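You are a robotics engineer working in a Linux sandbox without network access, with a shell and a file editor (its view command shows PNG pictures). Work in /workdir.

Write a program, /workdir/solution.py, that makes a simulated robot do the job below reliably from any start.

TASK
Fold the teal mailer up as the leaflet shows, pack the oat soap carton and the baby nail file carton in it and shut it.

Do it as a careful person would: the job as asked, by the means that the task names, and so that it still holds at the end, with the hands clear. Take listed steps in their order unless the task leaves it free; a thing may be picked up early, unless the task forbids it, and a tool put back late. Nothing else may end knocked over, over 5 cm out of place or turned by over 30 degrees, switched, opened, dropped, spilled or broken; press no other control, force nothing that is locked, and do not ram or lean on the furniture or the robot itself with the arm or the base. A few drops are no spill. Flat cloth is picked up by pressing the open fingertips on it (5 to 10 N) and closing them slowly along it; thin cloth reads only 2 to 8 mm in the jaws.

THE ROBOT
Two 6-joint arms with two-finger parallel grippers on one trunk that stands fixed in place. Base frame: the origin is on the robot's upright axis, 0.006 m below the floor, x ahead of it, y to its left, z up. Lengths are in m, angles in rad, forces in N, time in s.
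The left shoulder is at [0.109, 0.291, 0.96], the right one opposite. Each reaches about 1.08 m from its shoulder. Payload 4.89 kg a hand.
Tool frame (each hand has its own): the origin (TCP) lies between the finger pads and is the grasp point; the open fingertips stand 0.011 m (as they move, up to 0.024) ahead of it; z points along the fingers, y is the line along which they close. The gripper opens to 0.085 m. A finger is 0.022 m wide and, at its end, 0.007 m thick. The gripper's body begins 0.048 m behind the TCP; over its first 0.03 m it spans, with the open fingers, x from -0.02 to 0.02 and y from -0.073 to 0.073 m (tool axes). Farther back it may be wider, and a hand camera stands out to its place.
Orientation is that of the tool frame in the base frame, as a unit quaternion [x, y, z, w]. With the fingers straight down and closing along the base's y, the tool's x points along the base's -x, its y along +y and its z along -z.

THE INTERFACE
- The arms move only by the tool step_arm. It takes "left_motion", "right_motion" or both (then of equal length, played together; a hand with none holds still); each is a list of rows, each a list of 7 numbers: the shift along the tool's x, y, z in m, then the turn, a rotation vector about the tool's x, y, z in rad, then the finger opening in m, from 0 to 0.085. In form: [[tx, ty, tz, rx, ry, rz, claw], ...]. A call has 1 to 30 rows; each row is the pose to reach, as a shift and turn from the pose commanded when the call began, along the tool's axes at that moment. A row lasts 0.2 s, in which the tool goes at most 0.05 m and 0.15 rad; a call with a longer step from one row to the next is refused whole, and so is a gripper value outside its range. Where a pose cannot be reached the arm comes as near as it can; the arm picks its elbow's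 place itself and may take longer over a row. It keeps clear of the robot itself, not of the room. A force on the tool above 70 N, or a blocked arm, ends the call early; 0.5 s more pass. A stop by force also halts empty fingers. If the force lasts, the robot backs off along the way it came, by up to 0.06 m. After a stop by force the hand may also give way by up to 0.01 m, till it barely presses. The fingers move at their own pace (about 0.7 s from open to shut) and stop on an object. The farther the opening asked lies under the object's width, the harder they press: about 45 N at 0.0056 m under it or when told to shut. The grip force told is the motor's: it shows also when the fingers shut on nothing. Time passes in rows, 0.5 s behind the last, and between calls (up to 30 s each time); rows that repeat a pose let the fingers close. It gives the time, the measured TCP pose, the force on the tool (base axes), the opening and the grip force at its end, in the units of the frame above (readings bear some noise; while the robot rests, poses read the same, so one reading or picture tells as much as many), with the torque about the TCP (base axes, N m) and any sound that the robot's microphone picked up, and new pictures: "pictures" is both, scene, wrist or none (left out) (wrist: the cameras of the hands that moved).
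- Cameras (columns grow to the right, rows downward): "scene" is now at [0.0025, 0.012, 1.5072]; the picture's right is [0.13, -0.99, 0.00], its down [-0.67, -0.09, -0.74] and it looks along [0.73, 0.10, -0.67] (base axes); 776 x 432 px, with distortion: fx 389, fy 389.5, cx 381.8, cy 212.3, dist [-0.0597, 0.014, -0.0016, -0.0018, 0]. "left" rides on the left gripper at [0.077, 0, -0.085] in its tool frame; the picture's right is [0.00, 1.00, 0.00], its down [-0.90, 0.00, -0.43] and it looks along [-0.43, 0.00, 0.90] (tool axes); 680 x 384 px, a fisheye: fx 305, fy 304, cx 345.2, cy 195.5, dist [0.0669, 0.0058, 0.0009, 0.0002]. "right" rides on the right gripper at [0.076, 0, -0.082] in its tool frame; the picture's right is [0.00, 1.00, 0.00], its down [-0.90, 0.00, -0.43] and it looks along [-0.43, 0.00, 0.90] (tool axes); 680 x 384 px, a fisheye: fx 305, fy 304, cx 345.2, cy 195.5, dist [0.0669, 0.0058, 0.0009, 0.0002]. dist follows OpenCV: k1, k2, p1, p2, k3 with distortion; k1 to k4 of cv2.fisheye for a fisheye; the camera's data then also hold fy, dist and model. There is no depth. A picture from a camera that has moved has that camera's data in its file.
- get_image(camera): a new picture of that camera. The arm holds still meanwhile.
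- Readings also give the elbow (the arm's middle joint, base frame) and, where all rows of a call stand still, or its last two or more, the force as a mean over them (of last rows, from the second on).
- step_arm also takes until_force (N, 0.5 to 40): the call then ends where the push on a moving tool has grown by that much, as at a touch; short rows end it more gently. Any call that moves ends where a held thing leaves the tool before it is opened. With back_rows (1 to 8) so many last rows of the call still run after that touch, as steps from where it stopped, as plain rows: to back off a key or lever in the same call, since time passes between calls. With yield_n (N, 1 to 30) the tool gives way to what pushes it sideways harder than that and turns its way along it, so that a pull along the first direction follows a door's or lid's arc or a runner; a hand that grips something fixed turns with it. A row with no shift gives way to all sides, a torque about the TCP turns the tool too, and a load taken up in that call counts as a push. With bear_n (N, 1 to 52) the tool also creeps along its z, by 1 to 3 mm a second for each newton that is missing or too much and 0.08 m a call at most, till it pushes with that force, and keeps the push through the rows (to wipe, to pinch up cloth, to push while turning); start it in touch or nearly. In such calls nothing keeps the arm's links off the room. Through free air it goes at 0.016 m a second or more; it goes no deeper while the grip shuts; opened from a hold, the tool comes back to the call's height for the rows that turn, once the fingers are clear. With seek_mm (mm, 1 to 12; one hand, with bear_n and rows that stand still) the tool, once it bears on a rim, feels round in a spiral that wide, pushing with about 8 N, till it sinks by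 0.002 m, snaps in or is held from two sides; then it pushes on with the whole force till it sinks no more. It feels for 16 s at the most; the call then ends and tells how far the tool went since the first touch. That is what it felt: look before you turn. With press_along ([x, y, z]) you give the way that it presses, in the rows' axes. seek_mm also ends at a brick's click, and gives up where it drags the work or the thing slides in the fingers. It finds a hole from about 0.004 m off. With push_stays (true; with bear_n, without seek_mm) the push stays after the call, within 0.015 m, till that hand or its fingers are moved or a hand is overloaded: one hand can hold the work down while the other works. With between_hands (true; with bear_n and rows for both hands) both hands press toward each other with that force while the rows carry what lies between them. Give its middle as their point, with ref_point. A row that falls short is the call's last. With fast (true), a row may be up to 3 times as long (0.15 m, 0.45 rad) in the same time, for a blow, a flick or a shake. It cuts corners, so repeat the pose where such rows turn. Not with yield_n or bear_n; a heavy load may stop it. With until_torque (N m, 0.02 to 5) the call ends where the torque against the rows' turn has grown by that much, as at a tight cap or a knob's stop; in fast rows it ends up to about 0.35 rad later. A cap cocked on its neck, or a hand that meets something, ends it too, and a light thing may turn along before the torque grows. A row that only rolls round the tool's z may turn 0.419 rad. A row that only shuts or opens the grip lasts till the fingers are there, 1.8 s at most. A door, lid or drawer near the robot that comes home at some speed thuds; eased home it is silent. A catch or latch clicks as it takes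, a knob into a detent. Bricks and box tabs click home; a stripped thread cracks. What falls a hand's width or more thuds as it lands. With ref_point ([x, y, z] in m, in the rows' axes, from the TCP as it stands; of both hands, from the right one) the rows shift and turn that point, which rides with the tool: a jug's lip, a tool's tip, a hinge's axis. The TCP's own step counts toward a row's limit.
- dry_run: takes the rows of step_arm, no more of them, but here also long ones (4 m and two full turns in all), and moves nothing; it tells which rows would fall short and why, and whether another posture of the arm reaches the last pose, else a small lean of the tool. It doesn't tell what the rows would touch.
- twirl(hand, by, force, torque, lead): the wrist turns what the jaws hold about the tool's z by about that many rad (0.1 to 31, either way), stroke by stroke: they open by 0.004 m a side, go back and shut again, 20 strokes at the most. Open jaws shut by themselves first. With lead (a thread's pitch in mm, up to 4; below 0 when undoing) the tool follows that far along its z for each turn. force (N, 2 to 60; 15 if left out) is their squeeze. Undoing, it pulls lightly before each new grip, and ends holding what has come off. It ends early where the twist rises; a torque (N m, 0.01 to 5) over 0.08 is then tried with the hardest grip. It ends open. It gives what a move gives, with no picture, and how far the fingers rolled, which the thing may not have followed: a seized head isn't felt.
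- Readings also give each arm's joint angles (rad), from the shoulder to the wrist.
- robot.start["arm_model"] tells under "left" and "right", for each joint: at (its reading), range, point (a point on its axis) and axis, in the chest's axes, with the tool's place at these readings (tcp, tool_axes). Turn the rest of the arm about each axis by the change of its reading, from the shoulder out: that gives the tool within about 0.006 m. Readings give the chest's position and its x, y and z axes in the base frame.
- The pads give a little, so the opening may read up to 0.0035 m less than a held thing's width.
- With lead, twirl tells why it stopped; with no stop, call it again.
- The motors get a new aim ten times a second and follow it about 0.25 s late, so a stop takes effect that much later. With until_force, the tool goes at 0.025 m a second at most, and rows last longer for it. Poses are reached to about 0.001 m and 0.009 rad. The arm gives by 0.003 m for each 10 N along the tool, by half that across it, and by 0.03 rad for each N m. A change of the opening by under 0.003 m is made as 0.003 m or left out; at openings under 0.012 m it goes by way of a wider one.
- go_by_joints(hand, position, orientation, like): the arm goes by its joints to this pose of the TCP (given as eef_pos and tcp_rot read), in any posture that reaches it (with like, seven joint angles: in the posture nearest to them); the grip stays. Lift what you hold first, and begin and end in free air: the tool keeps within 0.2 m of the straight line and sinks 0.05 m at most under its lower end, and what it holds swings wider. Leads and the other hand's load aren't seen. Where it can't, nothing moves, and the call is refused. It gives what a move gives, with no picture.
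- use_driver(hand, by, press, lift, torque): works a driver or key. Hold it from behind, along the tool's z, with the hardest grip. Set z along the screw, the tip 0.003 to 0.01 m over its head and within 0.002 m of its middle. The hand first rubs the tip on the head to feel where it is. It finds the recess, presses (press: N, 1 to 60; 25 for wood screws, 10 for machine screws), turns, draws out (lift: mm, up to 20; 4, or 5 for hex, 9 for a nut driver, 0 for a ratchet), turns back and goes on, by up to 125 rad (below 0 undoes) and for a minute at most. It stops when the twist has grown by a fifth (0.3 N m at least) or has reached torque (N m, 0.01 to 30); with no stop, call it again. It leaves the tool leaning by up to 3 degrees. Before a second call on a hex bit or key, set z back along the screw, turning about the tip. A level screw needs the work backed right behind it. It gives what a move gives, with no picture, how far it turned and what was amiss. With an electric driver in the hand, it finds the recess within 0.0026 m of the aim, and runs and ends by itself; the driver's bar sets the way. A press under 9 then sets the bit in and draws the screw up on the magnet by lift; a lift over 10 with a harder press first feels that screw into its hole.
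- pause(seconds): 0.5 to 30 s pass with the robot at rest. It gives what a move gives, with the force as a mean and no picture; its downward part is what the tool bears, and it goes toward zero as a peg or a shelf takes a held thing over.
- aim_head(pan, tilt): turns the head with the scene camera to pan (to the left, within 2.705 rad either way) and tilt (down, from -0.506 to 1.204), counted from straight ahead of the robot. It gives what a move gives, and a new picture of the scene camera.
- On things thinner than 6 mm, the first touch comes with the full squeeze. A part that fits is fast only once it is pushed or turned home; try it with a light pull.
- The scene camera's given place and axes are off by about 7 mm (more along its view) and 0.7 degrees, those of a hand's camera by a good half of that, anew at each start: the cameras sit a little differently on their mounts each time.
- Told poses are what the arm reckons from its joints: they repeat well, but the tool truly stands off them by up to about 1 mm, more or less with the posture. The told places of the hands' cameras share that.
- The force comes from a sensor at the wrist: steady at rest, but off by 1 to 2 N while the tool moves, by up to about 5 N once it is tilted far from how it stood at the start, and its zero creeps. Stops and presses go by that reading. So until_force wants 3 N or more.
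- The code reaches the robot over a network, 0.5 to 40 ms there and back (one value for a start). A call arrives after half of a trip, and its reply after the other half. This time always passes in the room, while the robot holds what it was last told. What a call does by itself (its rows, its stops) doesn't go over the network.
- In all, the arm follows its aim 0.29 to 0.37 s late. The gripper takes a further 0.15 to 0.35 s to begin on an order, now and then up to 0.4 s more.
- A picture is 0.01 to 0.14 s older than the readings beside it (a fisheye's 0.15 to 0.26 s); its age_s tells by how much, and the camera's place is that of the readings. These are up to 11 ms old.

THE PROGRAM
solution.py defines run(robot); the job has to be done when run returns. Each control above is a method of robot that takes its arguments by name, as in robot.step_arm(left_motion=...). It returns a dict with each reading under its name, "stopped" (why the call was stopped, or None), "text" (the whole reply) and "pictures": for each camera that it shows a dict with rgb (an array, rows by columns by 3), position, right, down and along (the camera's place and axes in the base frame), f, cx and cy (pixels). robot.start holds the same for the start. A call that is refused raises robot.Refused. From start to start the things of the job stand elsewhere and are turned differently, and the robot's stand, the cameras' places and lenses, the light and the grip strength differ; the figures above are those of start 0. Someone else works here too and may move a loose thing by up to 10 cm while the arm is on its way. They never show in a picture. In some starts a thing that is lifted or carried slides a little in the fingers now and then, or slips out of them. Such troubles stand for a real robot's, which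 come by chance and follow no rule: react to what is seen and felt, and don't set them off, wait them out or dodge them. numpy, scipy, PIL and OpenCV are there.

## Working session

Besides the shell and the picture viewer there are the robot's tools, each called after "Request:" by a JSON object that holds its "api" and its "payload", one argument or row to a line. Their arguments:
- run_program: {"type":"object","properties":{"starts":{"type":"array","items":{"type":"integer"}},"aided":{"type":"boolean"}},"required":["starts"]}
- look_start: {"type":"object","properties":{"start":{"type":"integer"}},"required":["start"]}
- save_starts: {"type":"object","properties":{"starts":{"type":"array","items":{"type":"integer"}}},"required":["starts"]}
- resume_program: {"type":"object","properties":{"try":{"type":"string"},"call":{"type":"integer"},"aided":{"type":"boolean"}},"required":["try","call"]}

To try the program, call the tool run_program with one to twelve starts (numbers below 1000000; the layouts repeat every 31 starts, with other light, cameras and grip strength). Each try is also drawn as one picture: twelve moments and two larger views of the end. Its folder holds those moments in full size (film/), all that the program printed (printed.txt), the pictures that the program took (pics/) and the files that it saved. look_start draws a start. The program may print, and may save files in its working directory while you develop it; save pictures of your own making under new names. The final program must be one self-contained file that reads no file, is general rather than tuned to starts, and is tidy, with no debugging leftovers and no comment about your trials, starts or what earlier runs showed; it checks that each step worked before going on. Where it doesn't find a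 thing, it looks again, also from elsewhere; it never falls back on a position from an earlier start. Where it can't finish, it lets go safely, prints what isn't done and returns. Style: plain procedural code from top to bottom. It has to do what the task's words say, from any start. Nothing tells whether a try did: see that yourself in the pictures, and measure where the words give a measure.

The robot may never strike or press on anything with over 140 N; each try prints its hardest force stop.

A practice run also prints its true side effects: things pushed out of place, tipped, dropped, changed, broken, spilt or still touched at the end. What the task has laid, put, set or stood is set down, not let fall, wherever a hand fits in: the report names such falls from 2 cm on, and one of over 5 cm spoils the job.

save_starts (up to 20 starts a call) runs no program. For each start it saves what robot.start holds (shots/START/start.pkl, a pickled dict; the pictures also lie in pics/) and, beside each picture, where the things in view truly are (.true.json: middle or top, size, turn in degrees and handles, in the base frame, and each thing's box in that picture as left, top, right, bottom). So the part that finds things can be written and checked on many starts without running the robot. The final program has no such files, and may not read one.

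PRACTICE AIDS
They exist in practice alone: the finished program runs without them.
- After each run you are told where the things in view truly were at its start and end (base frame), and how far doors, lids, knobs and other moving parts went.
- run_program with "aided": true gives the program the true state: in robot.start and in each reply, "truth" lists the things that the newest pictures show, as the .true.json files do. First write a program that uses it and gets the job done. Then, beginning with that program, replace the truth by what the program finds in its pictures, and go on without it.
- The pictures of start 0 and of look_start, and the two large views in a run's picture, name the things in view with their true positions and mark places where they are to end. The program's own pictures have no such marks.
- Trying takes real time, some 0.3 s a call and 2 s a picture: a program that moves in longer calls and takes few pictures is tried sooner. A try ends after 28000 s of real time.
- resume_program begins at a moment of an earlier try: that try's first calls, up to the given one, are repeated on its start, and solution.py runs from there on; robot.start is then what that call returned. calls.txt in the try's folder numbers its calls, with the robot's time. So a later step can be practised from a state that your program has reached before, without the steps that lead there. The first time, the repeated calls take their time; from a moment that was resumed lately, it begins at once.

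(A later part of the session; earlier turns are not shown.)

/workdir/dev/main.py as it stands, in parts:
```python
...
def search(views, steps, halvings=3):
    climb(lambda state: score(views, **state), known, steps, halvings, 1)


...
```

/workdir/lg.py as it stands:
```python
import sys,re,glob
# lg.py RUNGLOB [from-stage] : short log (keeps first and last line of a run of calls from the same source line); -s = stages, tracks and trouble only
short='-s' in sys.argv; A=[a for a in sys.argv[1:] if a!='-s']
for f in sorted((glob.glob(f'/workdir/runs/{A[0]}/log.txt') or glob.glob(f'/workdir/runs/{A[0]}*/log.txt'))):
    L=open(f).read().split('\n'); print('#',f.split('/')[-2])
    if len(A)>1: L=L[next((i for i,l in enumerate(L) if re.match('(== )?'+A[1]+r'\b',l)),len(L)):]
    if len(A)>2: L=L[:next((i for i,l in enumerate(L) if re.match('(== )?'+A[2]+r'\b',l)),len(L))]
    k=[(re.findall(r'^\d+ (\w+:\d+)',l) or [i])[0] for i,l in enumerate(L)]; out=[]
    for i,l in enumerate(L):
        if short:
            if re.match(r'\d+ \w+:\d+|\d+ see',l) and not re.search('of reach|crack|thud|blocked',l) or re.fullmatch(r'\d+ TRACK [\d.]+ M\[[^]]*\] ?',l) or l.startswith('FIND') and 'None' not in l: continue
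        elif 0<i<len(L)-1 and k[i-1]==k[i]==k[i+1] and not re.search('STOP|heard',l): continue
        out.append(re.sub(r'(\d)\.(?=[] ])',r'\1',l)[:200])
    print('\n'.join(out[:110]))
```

View /workdir/a.png

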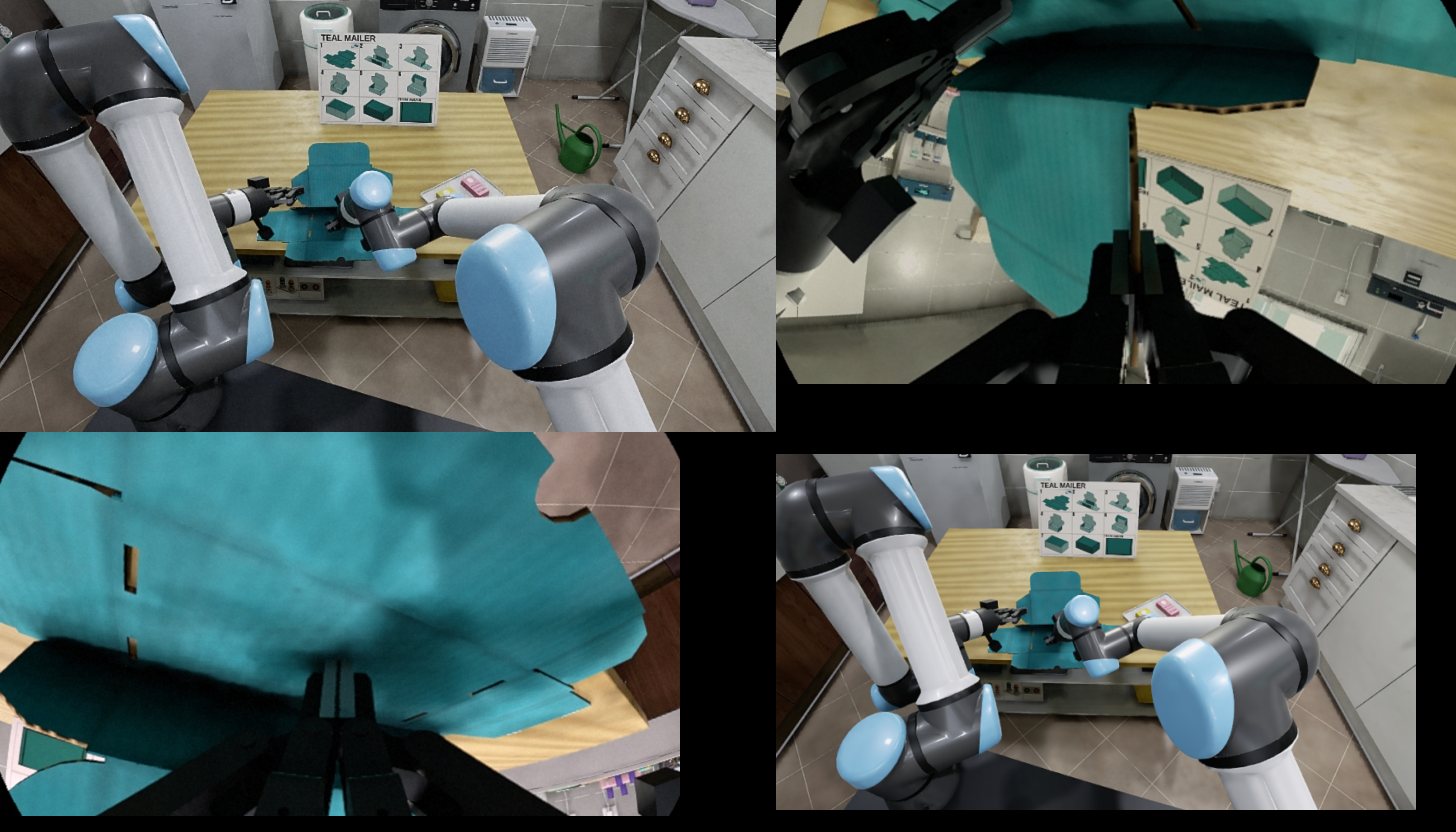

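```bash
cd /workdir; cat t8.py; python3 t8.py 073 36; for s in 154 122; do grep "seat_side" runs/073_start$s/log.txt | cut -c1-140; done | awk 'NR<=200' | grep -v "F\[[^]]* [0-9]\.[0-9 ]*\] g[0-9.]*/[0-9.]* $" | head -60
```

```text
import sys,re,glob
for f in sorted(glob.glob(f'runs/{sys.argv[1]}*/log.txt')):
    st={}; out=''; last=''
    for l in open(f):
        st.update(re.findall(r'(\w+)=(-?\d+)',l))
        m=re.match(r'\d+ seat_side:(\d+) ([lr])\[([^]]*)\] F\[([^]]*)\] g([\d.]+)/([\d.]+)',l)
        if m:
            h=m[2]; p=list(map(float,m[3].split())); F=list(map(float,m[4].split()))
            if h!=last: out+='\n'+f.split('/')[1][4:]+' '+h; last=h; n=0
            n+=1
            if (F[2]>float(sys.argv[2]) or 'click' in l) and n<int((sys.argv+[12])[3]): out+=f" |x{abs(p[0]):.1f} z{p[2]:.0f} F{F[2]:.0f} g{m[5]}/{float(m[6]):.0f} {st[h+'t']}+{st[h+'i']}"+'C'*l.count('click')
    print(out[1:])
start122 l |x93.0 z18 F38 g10.1/6 69+110 |x93.1 z17 F47 g10.1/6 71+108 |x92.8 z15 F51 g12.0/0 95+85CC
start122 r |x91.1 z18 F36 g10.1/6 69+109 |x90.9 z18 F44 g10.1/6 69+109 |x89.9 z17 F51 g13.2/0 69+109 |x89.9 z16 F58 g13.2/1 69+109 |x89.7 z16 F65 g13.2/1 69+109
start124 l |x90.1 z18 F41 g10.1/20 81+100CC
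start124 r |x92.1 z18 F30 g9.7/4 80+101CC
start137 l |x91.0 z18 F4 g10.0/5 82+100CC
start137 r |x91.4 z19 F22 g10.4/6 80+99CC
start154 l |x90.8 z21 F45 g9.2/32 60+120 |x90.9 z16 F46 g12.0/0 69+109 |x90.9 z16 F56 g12.0/0 69+109 |x91.1 z15 F66 g12.0/1 69+109
start154 r |x90.5 z22 F38 g9.2/45 58+121 |x90.5 z22 F44 g9.2/45 60+121 |x89.3 z14 F40 g12.0/2 94+86CC

start159 l |x90.6 z18 F39 g10.0/13 81+100CC
start159 r |x90.9 z21 F40 g9.2/40 60+121 |x90.0 z15 F39 g12.0/0 94+86CC

start164 l |x92.1 z19 F40 g9.7/6 67+113 |x92.0 z19 F50 g9.7/6 67+113 |x91.9 z17 F56 g12.0/0 70+109 |x91.7 z17 F65 g12.0/0 70+109
start164 r |x91.5 z18 F30 g9.7/6 80+100CC
start166 l |x90.4 z17 F43 g9.5/7 67+113 |x89.9 z16 F48 g11.9/0 70+109 |x90.0 z16 F56 g11.9/0 70+109 |x89.9 z15 F64 g11.9/0 70+109
start166 r |x91.0 z18 F31 g9.5/8 79+101CC
start172 l |x92.6 z17 F42 g10.1/7 68+112 |x92.0 z16 F50 g11.5/0 71+108 |x91.9 z16 F58 g11.5/0 71+108 |x91.8 z14 F63 g11.5/0 95+85CC
start172 r |x91.1 z17 F22 g9.5/6 81+100CC
167 seat_side:1049 l[-90.8 16.1 22. ] F[-1.5 0.1 2.6] g9.2/33.2 M[-0.4 0.2 0.6 -0.9 0. ] lt=57
168 seat_side:1056 l[-90.7 16.3 21.8] F[1.1 -3.9 27.4] g9.2/32.0 
169 seat_side:1056 l[-90.8 16.5 21.7] F[0.7 -5. 35.5] g9.2/32.2 li=120 lt=60
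170 seat_side:1056 l[-90.8 16.6 21.4] F[1.3 -6.1 44.6] g9.2/32.5 
171 seat_side:1056 l[-90.9 13.6 16.2] F[3.6 -5.8 46.4] g12.0/0.1 li=109 lt=69 rfe=79
172 seat_side:1056 l[-90.9 13.4 15.7] F[2.5 -4.7 56.4] g12.0/0.1 
173 seat_side:1056 l[-91.1 13. 15.4] F[2.5 -3. 66.4] g12.0/0.6 
174 seat_side:1056 l[-91. 13.1 15.3] F[3.9 1.7 8.5] g12.0/1.5 STOP stopped in row 2 (left hand): the force on the tool passed its limit at 7
175 seat_side:1059 l[-92.5 18. 20.4] F[3. 0. 0.2] g12.0/0.5 M[-3.2 1.6 0.6 -0.9 0. ] li=114 lt=63 rfe=77
176 seat_side:1049 l[-91.5 17.8 20.7] F[-0.9 0.1 1.7] g9.2/34.4 M[-2. 2.5 0.6 -0.9 0. ] li=120 lt=59
177 seat_side:1056 l[-91.5 17.8 20.6] F[1.4 -2.9 28.8] g9.2/33.5 
178 seat_side:1056 l[-91.5 17.8 20.5] F[1.3 -3.4 38.4] g9.2/33.4 
179 seat_side:1056 l[-91.8 18. 20.3] F[1.3 -3.3 46.8] g9.2/34.3 li=116 lt=64
180 seat_side:1056 l[-92.3 15.9 15.1] F[7.8 -1.7 48.6] g12.0/0.0 heard: click, click li=85 lt=95
181 seat_side:1059 l[-93.1 17.8 19.8] F[2.1 0.6 0. ] g12.0/0.8 M[-3. 2.6 1.6 -0.9 1. ]
229 seat_side:1049 r[90.5 17.2 22.2] F[0.7 1.3 1.1] g9.2/44.4 rt=58
230 seat_side:1056 r[90.5 17.2 22.2] F[4.1 -0.9 19.5] g9.2/44.0 
231 seat_side:1056 r[90.4 17.3 22.1] F[5.6 -2.6 25.7] g9.2/44.0 
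232 seat_side:1056 r[90.4 17.3 22. ] F[7.4 -4.1 31.7] g9.2/44.8 
233 seat_side:1056 r[90.5 17.2 21.8] F[8.7 -5. 37.8] g9.2/44.9 
234 seat_side:1056 r[90.5 17.3 21.7] F[10.4 -6.4 44. ] g9.2/44.9 rt=60
235 seat_side:1056 r[89.3 15. 14. ] F[3. -6.8 40.2] g12.0/1.5 heard: click, click ri=86 rt=94
236 seat_side:1059 r[92. 17.6 21.1] F[-0.7 1.2 -0.9] g12.0/0.2 
167 seat_side:1049 l[-92.4 16.7 23. ] F[-5.4 -2.6 0.4] g11.2/11.5 M[-3.3 2.6 0.9 -1. 0. ] li=124 lt=53
168 seat_side:1056 l[-93. 16.5 19.7] F[-0.4 -2.6 22.5] g10.1/4.5 li=120 lt=59
169 seat_side:1056 l[-93. 16.2 18.6] F[-0.6 -1.8 28.5] g10.1/6.2 li=110 lt=69
170 seat_side:1056 l[-93. 15.9 18. ] F[-0.8 -3. 37.9] g10.1/6.5 
171 seat_side:1056 l[-93.1 15.8 17.2] F[-0.9 -2.6 47.2] g10.1/6.1 li=108 lt=71 rfe=78
172 seat_side:1056 l[-92.8 15.2 14.7] F[5.1 -1.7 50.8] g12.0/0.0 heard: click, click li=85 lt=95
173 seat_side:1059 l[-94.4 16.1 21.4] F[-0.9 -2.7 -2.1] g12.0/0.1 M[-4.3 2.7 1.9 -1. 0. ]
220 seat_side:1049 r[90.7 17.3 22.7] F[-0.8 1.9 -0.4] g11.2/7.4 ri=123 rt=54
221 seat_side:1056 r[91. 17.1 19.7] F[2.7 -2.5 17.4] g10.4/5.2 ri=120 rt=58
222 seat_side:1056 r[91.1 17. 18.5] F[3.3 -2.8 21.6] g10.4/6.2 ri=109 rt=69
223 seat_side:1056 r[91.1 16.8 18.3] F[4.2 -3.2 28.8] g10.4/6.0 
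224 seat_side:1056 r[91.1 16.7 17.9] F[5.3 -3.3 36.4] g10.1/6.3 
225 seat_side:1056 r[90.9 16.4 17.7] F[6.3 -3.6 44.5] g10.1/6.0 
226 seat_side:1056 r[89.9 15.6 16.6] F[0.5 -1.6 50.8] g13.2/0.3 
227 seat_side:1056 r[89.9 15.5 16.3] F[0.5 -2.8 57.6] g13.2/0.8 
228 seat_side:1056 r[89.7 15.3 16.1] F[1.5 -2.9 65.2] g13.2/0.6 
229 seat_side:1056 r[89.2 14.9 16. ] F[1.4 -3.7 4.8] g13.7/1.7 STOP stopped in row 3 (right hand): the force on the tool passed its limit at
230 seat_side:1059 r[92. 19. 21.1] F[-3.9 -0.1 -1.4] g11.5/0.6 M[2.7 1.2 0.9 0.5 0. ] ri=110
231 seat_side:1049 r[91.1 19.1 21.8] F[0.9 -0.2 -0.6] g9.2/3.1 M[1.7 1.3 0.9 0.5 0. ] ri=119 rt=61
232 seat_side:1056 r[91.2 19. 18.9] F[0.2 -4.1 17.1] g9.5/5.2 heard: click, click ri=99 rt=81
233 seat_side:1059 r[91.1 18.8 20.8] F[-2.2 -0. -3.6] g9.5/3.6 M[1.7 1.3 1.9 0.5 0. ]
```

```bash
cd /workdir; python3 lg.py 073_start164 pack flaps | grep -v "^[0-9]* see" | tail -42; grep -H "carry_in" runs/07[0-3]_*/log.txt | awk -F: '{print}' | python3 -c "
import sys,re
L=sys.stdin.read().split('\n')
for a,b in zip(L,L[1:]):
    m=re.search(r'carry_in:(\d+)',a); n=re.search(r'carry_in:(\d+)',b)
    if m and (not n or int(n[1])<int(m[1]) or a[:18]!=b[:18]): print(re.sub('/log.txt|runs/|carry_in:\d+','',a)[:130])
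"
```

```text
== pack @242 t=431 real=670
243 look_for:1132 r[454.9 -3.3 153.6] F[0.5 0.3 -0.7] g83.9/0.0 
FIND right oat [416.8 20 ] w49.0 [1.9 2.1 -0.5 -1 -0.5]
245 look_for:1132 r[454.8 -2.3 153.5] F[-0.3 -0.1 -0.7] g83.9/0.1 
FIND right baby [451.5 112.7] w44.5 [-0.1 1.2 -0.8 -3.5 -1.8]
247 look_for:1132 r[454.8 -2.2 153.6] F[-0.1 0 -0.6] g83.9/0.2 
FIND right oat [417 19.8] w48.8 [1.7 1.9 -0.3 -1.2 -0.5]
249 reach_round:1218 r[416.8 19.4 141.3] F[0.3 0.2 -0.6] g70.8/0.0 
FIND right oat [416.8 18 ] w50.0 [-0.2 2.1 -0.6 0 -1.8]
251 reach_round:1218 r[416.8 17.8 65.6] F[-0.1 0.8 -0.4] g70.8/0.0 
253 reach_round:1224 r[417.9 17.3 10.9] F[-0.2 0.4 0.2] g70.8/0.1 
SLID [0.7 -0.5 1.5]
255 grip_lightly:1234 r[417.9 17.3 6.9] F[-0.2 0.3 0.3] g54.1/0.1 
268 grip_lightly:1234 r[417.9 17.2 6.2] F[-0.3 0.2 0.2] g49.7/2.2 
269 carry_in:1253 r[200.5 -0.1 38.3] F[-0.3 0.3 -1.3] g49.7/1.3 soap[200.7 0.1 49 0.5 0 ]
271 TRACK 0.03 M[-2.1 -0.1 1.5 0.5 0 ]
SLID [-0 -1 0.8]
273 carry_in:1262 r[-29.1 0.3 60.1] F[0 0.7 -1.2] g49.7/1.3 soap[-28.1 0.2 70 0.5 7 ]
274 carry_in:1265 r[-28.5 12.7 7.6] F[0.1 0.4 1.3] g49.7/1.8 soap[-26.9 13.2 18 0.5 6 ]
275 pack_carton:1297 r[-24.9 12.5 38.4] F[0.1 0.3 -1 ] g59.6/0.0 M[-1.1 -0.1 1.5 0.5 0 ] soap[-26.9 13.2 16 -0.5 0 ]
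276 look_inside:1123 r[-0.2 20 125 ] F[0.4 0.2 -0.6] g84.4/0.1 
FIND right oat [-28.1 14.2] w53.2 [1 1.2 0.2 3.2 0.5]
278 withdraw:638 r[199.7 -80 180.1] F[0.4 0.2 -1.4] g84.4/0.1 
279 look_for:1132 r[452.5 -3.5 154.5] F[0.7 -0 -0.5] g84.4/0.0 
FIND right baby [449 112.3] w44.5 [0.7 1 -0.5 -3.5 -2 ]
281 reach_round:1218 r[449.1 111.8 140.1] F[0.1 0.1 -0.6] g66.5/0.1 
FIND right baby [449 111.2] w48.0 [-0.4 1 -0.4 0 -1.8]
283 reach_round:1218 r[449.4 111.4 66.2] F[-0.4 0.8 -0.5] g70.4/0.0 
285 reach_round:1224 r[448.5 110.8 10.9] F[-0.1 0.4 0.1] g70.4/0.1 
SLID [0.3 0.2 0 ]
287 grip_lightly:1234 r[448.5 110.8 6.5] F[-0.1 0.3 0.1] g51.5/0.1 
301 grip_lightly:1234 r[448.5 110.8 5.9] F[-0.2 0.2 0.3] g47.6/2.4 
302 carry_in:1253 r[200.7 -0.3 38.1] F[-0.1 0.4 -1 ] g47.6/2.2 file[200.9 -0 46 0.5 0 ]
304 TRACK 0.05 M[-1.9 -0.2 1.5 0.5 0 ]
SLID [-0 -0.5 -1.5]
306 carry_in:1262 r[32.2 -0.3 61.1] F[0 0.3 0.1] g47.6/2.4 file[31.1 -0.4 69 0.5 9 ]
307 carry_in:1265 r[31.5 6.9 25.9] F[0.5 -1.3 3 ] g47.6/2.4 STOP M[-1.9 0.8 1.5 0.5 0 ] file[30.2 7.6 34 0.5 9 ]
308 pack_carton:1297 r[27.5 7.7 56.3] F[-0.2 -0.3 -0 ] g57.3/0.0 file[32.2 7.6 13 0.5 0 ]
309 look_inside:1123 r[0.1 20.6 125.2] F[-0.3 0.2 -0.4] g84.4/0.0 
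FIND right baby [31.9 7.6] w50.2 [0 0.3 -0 2.2 -0.5]
311 withdraw:638 r[199.6 -79.5 180.5] F[0.6 0.3 -1.5] g84.4/0.0 
312 withdraw:638 l[-199.8 -79.4 180 ] F[1.2 -0.2 0.1] g84.4/0.0 r[199.6 -79.5 180.7] F[-0.1 1.3 -1.4] g84.4/0.0 
070_start101:265  r[-27. 14.1 7.4] F[1.1 0.4 2.5] g45.9/4.2 soap[-27. 9.8 16.3 0. 3. ]
070_start101:307  r[30.6 16.6 17.9] F[2. -0.1 2.3] g43.3/4.8 file[30.4 8. 15.3 0.1 5. ]
070_start103:266  r[-33. 9.3 11.5] F[-0.4 0. -0.1] g48.0/1.8 file[-32.7 7.4 16.8 -0.6 9. ]
070_start103:299  r[29.3 14.3 11.7] F[0.8 -0.1 1.5] g50.8/2.5 M[-1.4 -0.5 1.3 0.4 0. ] soap[28.4 10.6 17.8 -0.6 7. ] file[-36. 6.7
070_start106:260  l[-32. 9.1 9. ] F[-0.3 -0.8 0.1] g47.3/3.1 M[-0.1 -1.3 1.5 -0.2 0. ] file[-30.7 9.3 16. -0.2 8. ]
070_start106:290  r[29.7 16. 13.9] F[1.6 0.5 1.5] g50.8/3.7 soap[29.9 9.7 17. 1. 6. ]
070_start111:253  r[-29.7 12.6 8.2] F[0. 0.2 2.7] g51.4/2.5 soap[-28.7 12.1 16.7 0.3 7. ]
070_start111:288  l[30.3 11.2 21.9] F[0.3 -0.4 1.6] g44.1/2.8 STOP stopped in row 3 (left hand): the force on the tool passed its 
070_start120:263  r[-27.6 16.3 12.4] F[-0.8 0.5 0.2] g46.8/4.2 soap[-27.2 8.5 17.8 -0.7 3. ]
070_start120:297  r[31. 14.8 13.5] F[-0.9 0.3 3.7] g44.4/4.2 file[31.2 6.2 17.8 0.6 6. ]
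070_start121:258  r[-28.5 13.1 7.1] F[-0.5 0.5 1.4] g48.7/2.6 soap[-27.3 11.1 17.5 -0.8 6. ]
070_start121:296  r[30.4 11.8 23.9] F[0.8 0.7 2. ] g44.7/2.3 STOP file[29.8 10.3 25.5 0.2 6. ]
070_start122:251  r[-28.1 12. 7.5] F[-0.2 -0.4 -0.6] g49.6/2.9 soap[-27.8 12.6 15.9 0.3 5. ]
070_start122:282  r[31.9 9.2 22. ] F[0.4 -0.7 1.4] g46.8/2.8 STOP file[31.1 8.9 28.9 0.4 7. ]
070_start123:259  l[-31. 9.3 7.5] F[0.1 -0.1 1.4] g45.1/3.1 M[0.8 -1.6 -0.1 0.1 0. ] file[-30.5 8.1 13.4 0.1 6. ]
070_start123:297  l[27. 12.2 6.2] F[-0. -0.4 0.7] g46.7/2.2 STOP soap[25.7 11.4 14.4 -0.5 2. ]
070_start124:263  l[-30.6 16.5 10.9] F[0.4 -0.8 1.9] g43.7/3.5 file[-29.5 11.2 15.5 0.1 4. ]
070_start129:266  r[-28.6 14.2 7. ] F[0.8 0.3 2.8] g48.8/2.2 soap[-27.1 13.2 15.9 -0.4 4. ]
070_start129:298  r[29.3 13. 5.5] F[1.2 -0.3 1.4] g41.6/1.7 M[-1.8 -0.5 0.4 -0.4 0. ] soap[-30.1 14. 13.9 -0.4 0. ] file[29.3 12.2
071_start103:258  r[-32.4 9.3 11.1] F[-0.3 -0.4 1. ] g47.5/2.5 file[-31.8 7.1 14.8 -0.3 8. ]
071_start103:287  r[29. 12.8 20.4] F[0.5 -0. -0.7] g50.8/2.0 STOP M[-1.2 -0.1 0.3 -0.3 0. ] soap[28.7 10.6 23.8 -0.3 7. ]
071_start122:258  r[-28.2 13.9 6.7] F[-0.3 0.2 0.6] g49.6/3.0 soap[-28.2 13.4 16. 0. 5. ]
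071_start122:291  r[31.2 9.1 22.3] F[1.3 -1.7 5.2] g46.8/2.6 STOP file[29.6 8.6 30. 0.1 8. ]
071_start124:269  l[-30.2 16.5 18.9] F[0.4 -1.6 1.7] g43.7/2.6 file[-29.7 9.5 15.3 0.4 4. ]
071_start124:301  l[180.4 3.9 9.1] F[0.6 -1.5 -1.1] g46.8/2.7 soap[180.4 -3. 13.3 -0. 1. ]
071_start124:334  l[27.3 10.4 25.1] F[-0. 0.1 0.4] g46.8/3.1 STOP soap[27.7 10.7 24.3 -0.7 3. ]
071_start131:258  r[-29.8 13.1 7. ] F[-0.1 -0.5 1.1] g42.0/1.9 file[-29.3 11.9 13.8 -0.2 3. ]
071_start131:291  r[30.9 12.4 19.7] F[-0.4 0.6 -0.5] g54.0/2.9 STOP soap[28.7 11.7 29.8 -0.1 11. ] file[-33.3 12. 13.8 -0.1 0. ]
071_start132:261  r[-26.6 11.7 5.7] F[-1.4 0.4 1. ] g46.4/2.5 STOP soap[-26.8 9.9 16. -1.2 2. ]
071_start132:294  r[30.2 16.8 10.8] F[-1. -0. 2.5] g42.8/3.2 M[-3.6 -1.8 0.5 0.9 0. ] soap[-29.9 9.5 15. -0.1 0. ] file[29.1 9.1 1
071_start137:270  l[-32.8 8.5 9.2] F[-0.3 1.2 1.7] g47.7/1.9 file[-32.1 6.2 16.3 -0.1 8. ]
071_start137:300  r[29.4 17.1 15. ] F[1.5 0.1 3.1] g50.7/5.0 soap[28.9 7.8 17.3 0. 7. ]
071_start151:259  r[-28.5 16.6 11.9] F[1.7 -0.4 0.6] g46.8/4.9 soap[-27.9 9.9 15.4 -0. 3. ]
071_start151:291  r[31.2 14.9 12.7] F[1.7 -0.3 2.5] g44.9/2.1 file[31.6 7.2 15.4 0.3 6. ]
071_start152:265  r[-28.7 11.8 7.1] F[-0.8 1.5 1.1] g48.5/2.5 soap[-28. 9.9 17.5 0.3 5. ]
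071_start152:313  r[31.1 11.6 13.9] F[0.4 0.6 2.4] g44.4/2.6 M[-2.7 -1.9 1. 0.4 0. ] soap[-31. 10. 15.5 0.4 0. ] file[31. 9. 15.5 
071_start3:255  r[-27.4 12.9 8. ] F[0. 0.3 0.2] g47.6/1.7 soap[-26.9 12.3 15.6 -0.4 3. ]
071_start3:289  r[31.2 9.1 7.4] F[-0.1 -0.7 0.9] g45.2/2.4 M[-4.4 -0. 1.1 0.5 0. ] soap[-30.3 12.5 13.6 -0.5 0. ] file[30.7 9.7 15
071_start6:255  r[-29.7 13.3 9.4] F[0.6 -0. -0.2] g52.9/2.2 soap[-27.9 12.4 16.1 -0.2 8. ]
071_start6:284  r[32.7 7.8 20.6] F[1.1 0.7 0.4] g47.9/1.2 STOP file[31.8 6.5 26.1 -0.2 9. ]
073_start122:273  r[-28.3 13.6 7.5] F[0.1 -0.3 -0.2] g49.6/2.8 soap[-27.9 13.4 16.4 0.5 5. ]
073_start122:304  r[31.3 10. 22.4] F[0.4 -0.1 0.3] g46.8/2.3 STOP file[30. 10.8 30.4 0.5 8. ] front=89
073_start124:269  l[-30.9 14.4 8.8] F[0.4 -0.5 1. ] g43.7/1.7 file[-29.7 11.4 15.3 -0.1 4. ]
073_start124:302  r[27.4 14.4 15.8] F[-0.8 -1. 2.5] g47.3/2.5 soap[27.2 11.3 15.3 0. 2. ]
073_start137:272  l[-32.3 9.6 9.6] F[0.2 0.6 1.9] g47.7/2.0 file[-31.1 7.6 17.5 0.7 8. ]
073_start137:298  r[29.1 16.7 15. ] F[0.7 -0.2 3.2] g50.7/4.5 soap[28.2 8.4 17.5 0.2 6. ]
073_start154:277  l[-31.5 10.3 7.6] F[0.6 -0.7 0.8] g45.2/3.1 file[-30.4 10.1 14.1 -0.9 6. ]
073_start154:311  l[27. 11. 6.4] F[0.7 -0.4 -0.7] g46.8/3.1 M[-1. -2.4 0.6 -0.4 0. ] soap[26.8 10.1 15.1 -0.4 2. ]
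073_start159:269  r[-30.3 12.9 7.6] F[0. -0.4 1.4] g42.8/1.9 file[-30.1 10.8 14.7 0.1 4. ]
073_start159:301  r[27.5 13.1 6.5] F[0.1 0.2 0.5] g47.2/3.8 soap[26.7 11.8 16.7 0.1 4. ]
073_start164:274  r[-28.5 12.7 7.6] F[0.1 0.4 1.3] g49.7/1.8 soap[-26.9 13.2 18. 0.5 6. ]
073_start164:307  r[31.5 6.9 25.9] F[0.5 -1.3 3. ] g47.6/2.4 STOP M[-1.9 0.8 1.5 0.5 0. ] file[30.2 7.6 34. 0.5 9. ]
073_start166:274  r[-28.4 12.5 6.5] F[0.1 0.3 2.3] g49.0/3.2 soap[-27.8 12.7 16.3 -0.3 5. ]
073_start166:305  r[31.5 10.1 7. ] F[0.3 -0.6 1.6] g45.2/2.5 M[-4.6 -1. 0.8 -0.3 0. ] soap[-31.5 12.3 14.3 -0.3 0. ] file[30.8 9.4
073_start172:263  r[-30.3 12.6 9.6] F[-0.2 -0.4 2. ] g53.2/3.2 soap[-29. 12.3 17.3 0.2 9. ]
073_start172:293  r[30.8 9.2 21.5] F[-0.5 -0. 1.2] g45.1/2.9 STOP file[30. 9.3 27.3 0.2 6. ]<string>:6: SyntaxWarning: invalid escape sequence '\d'
```

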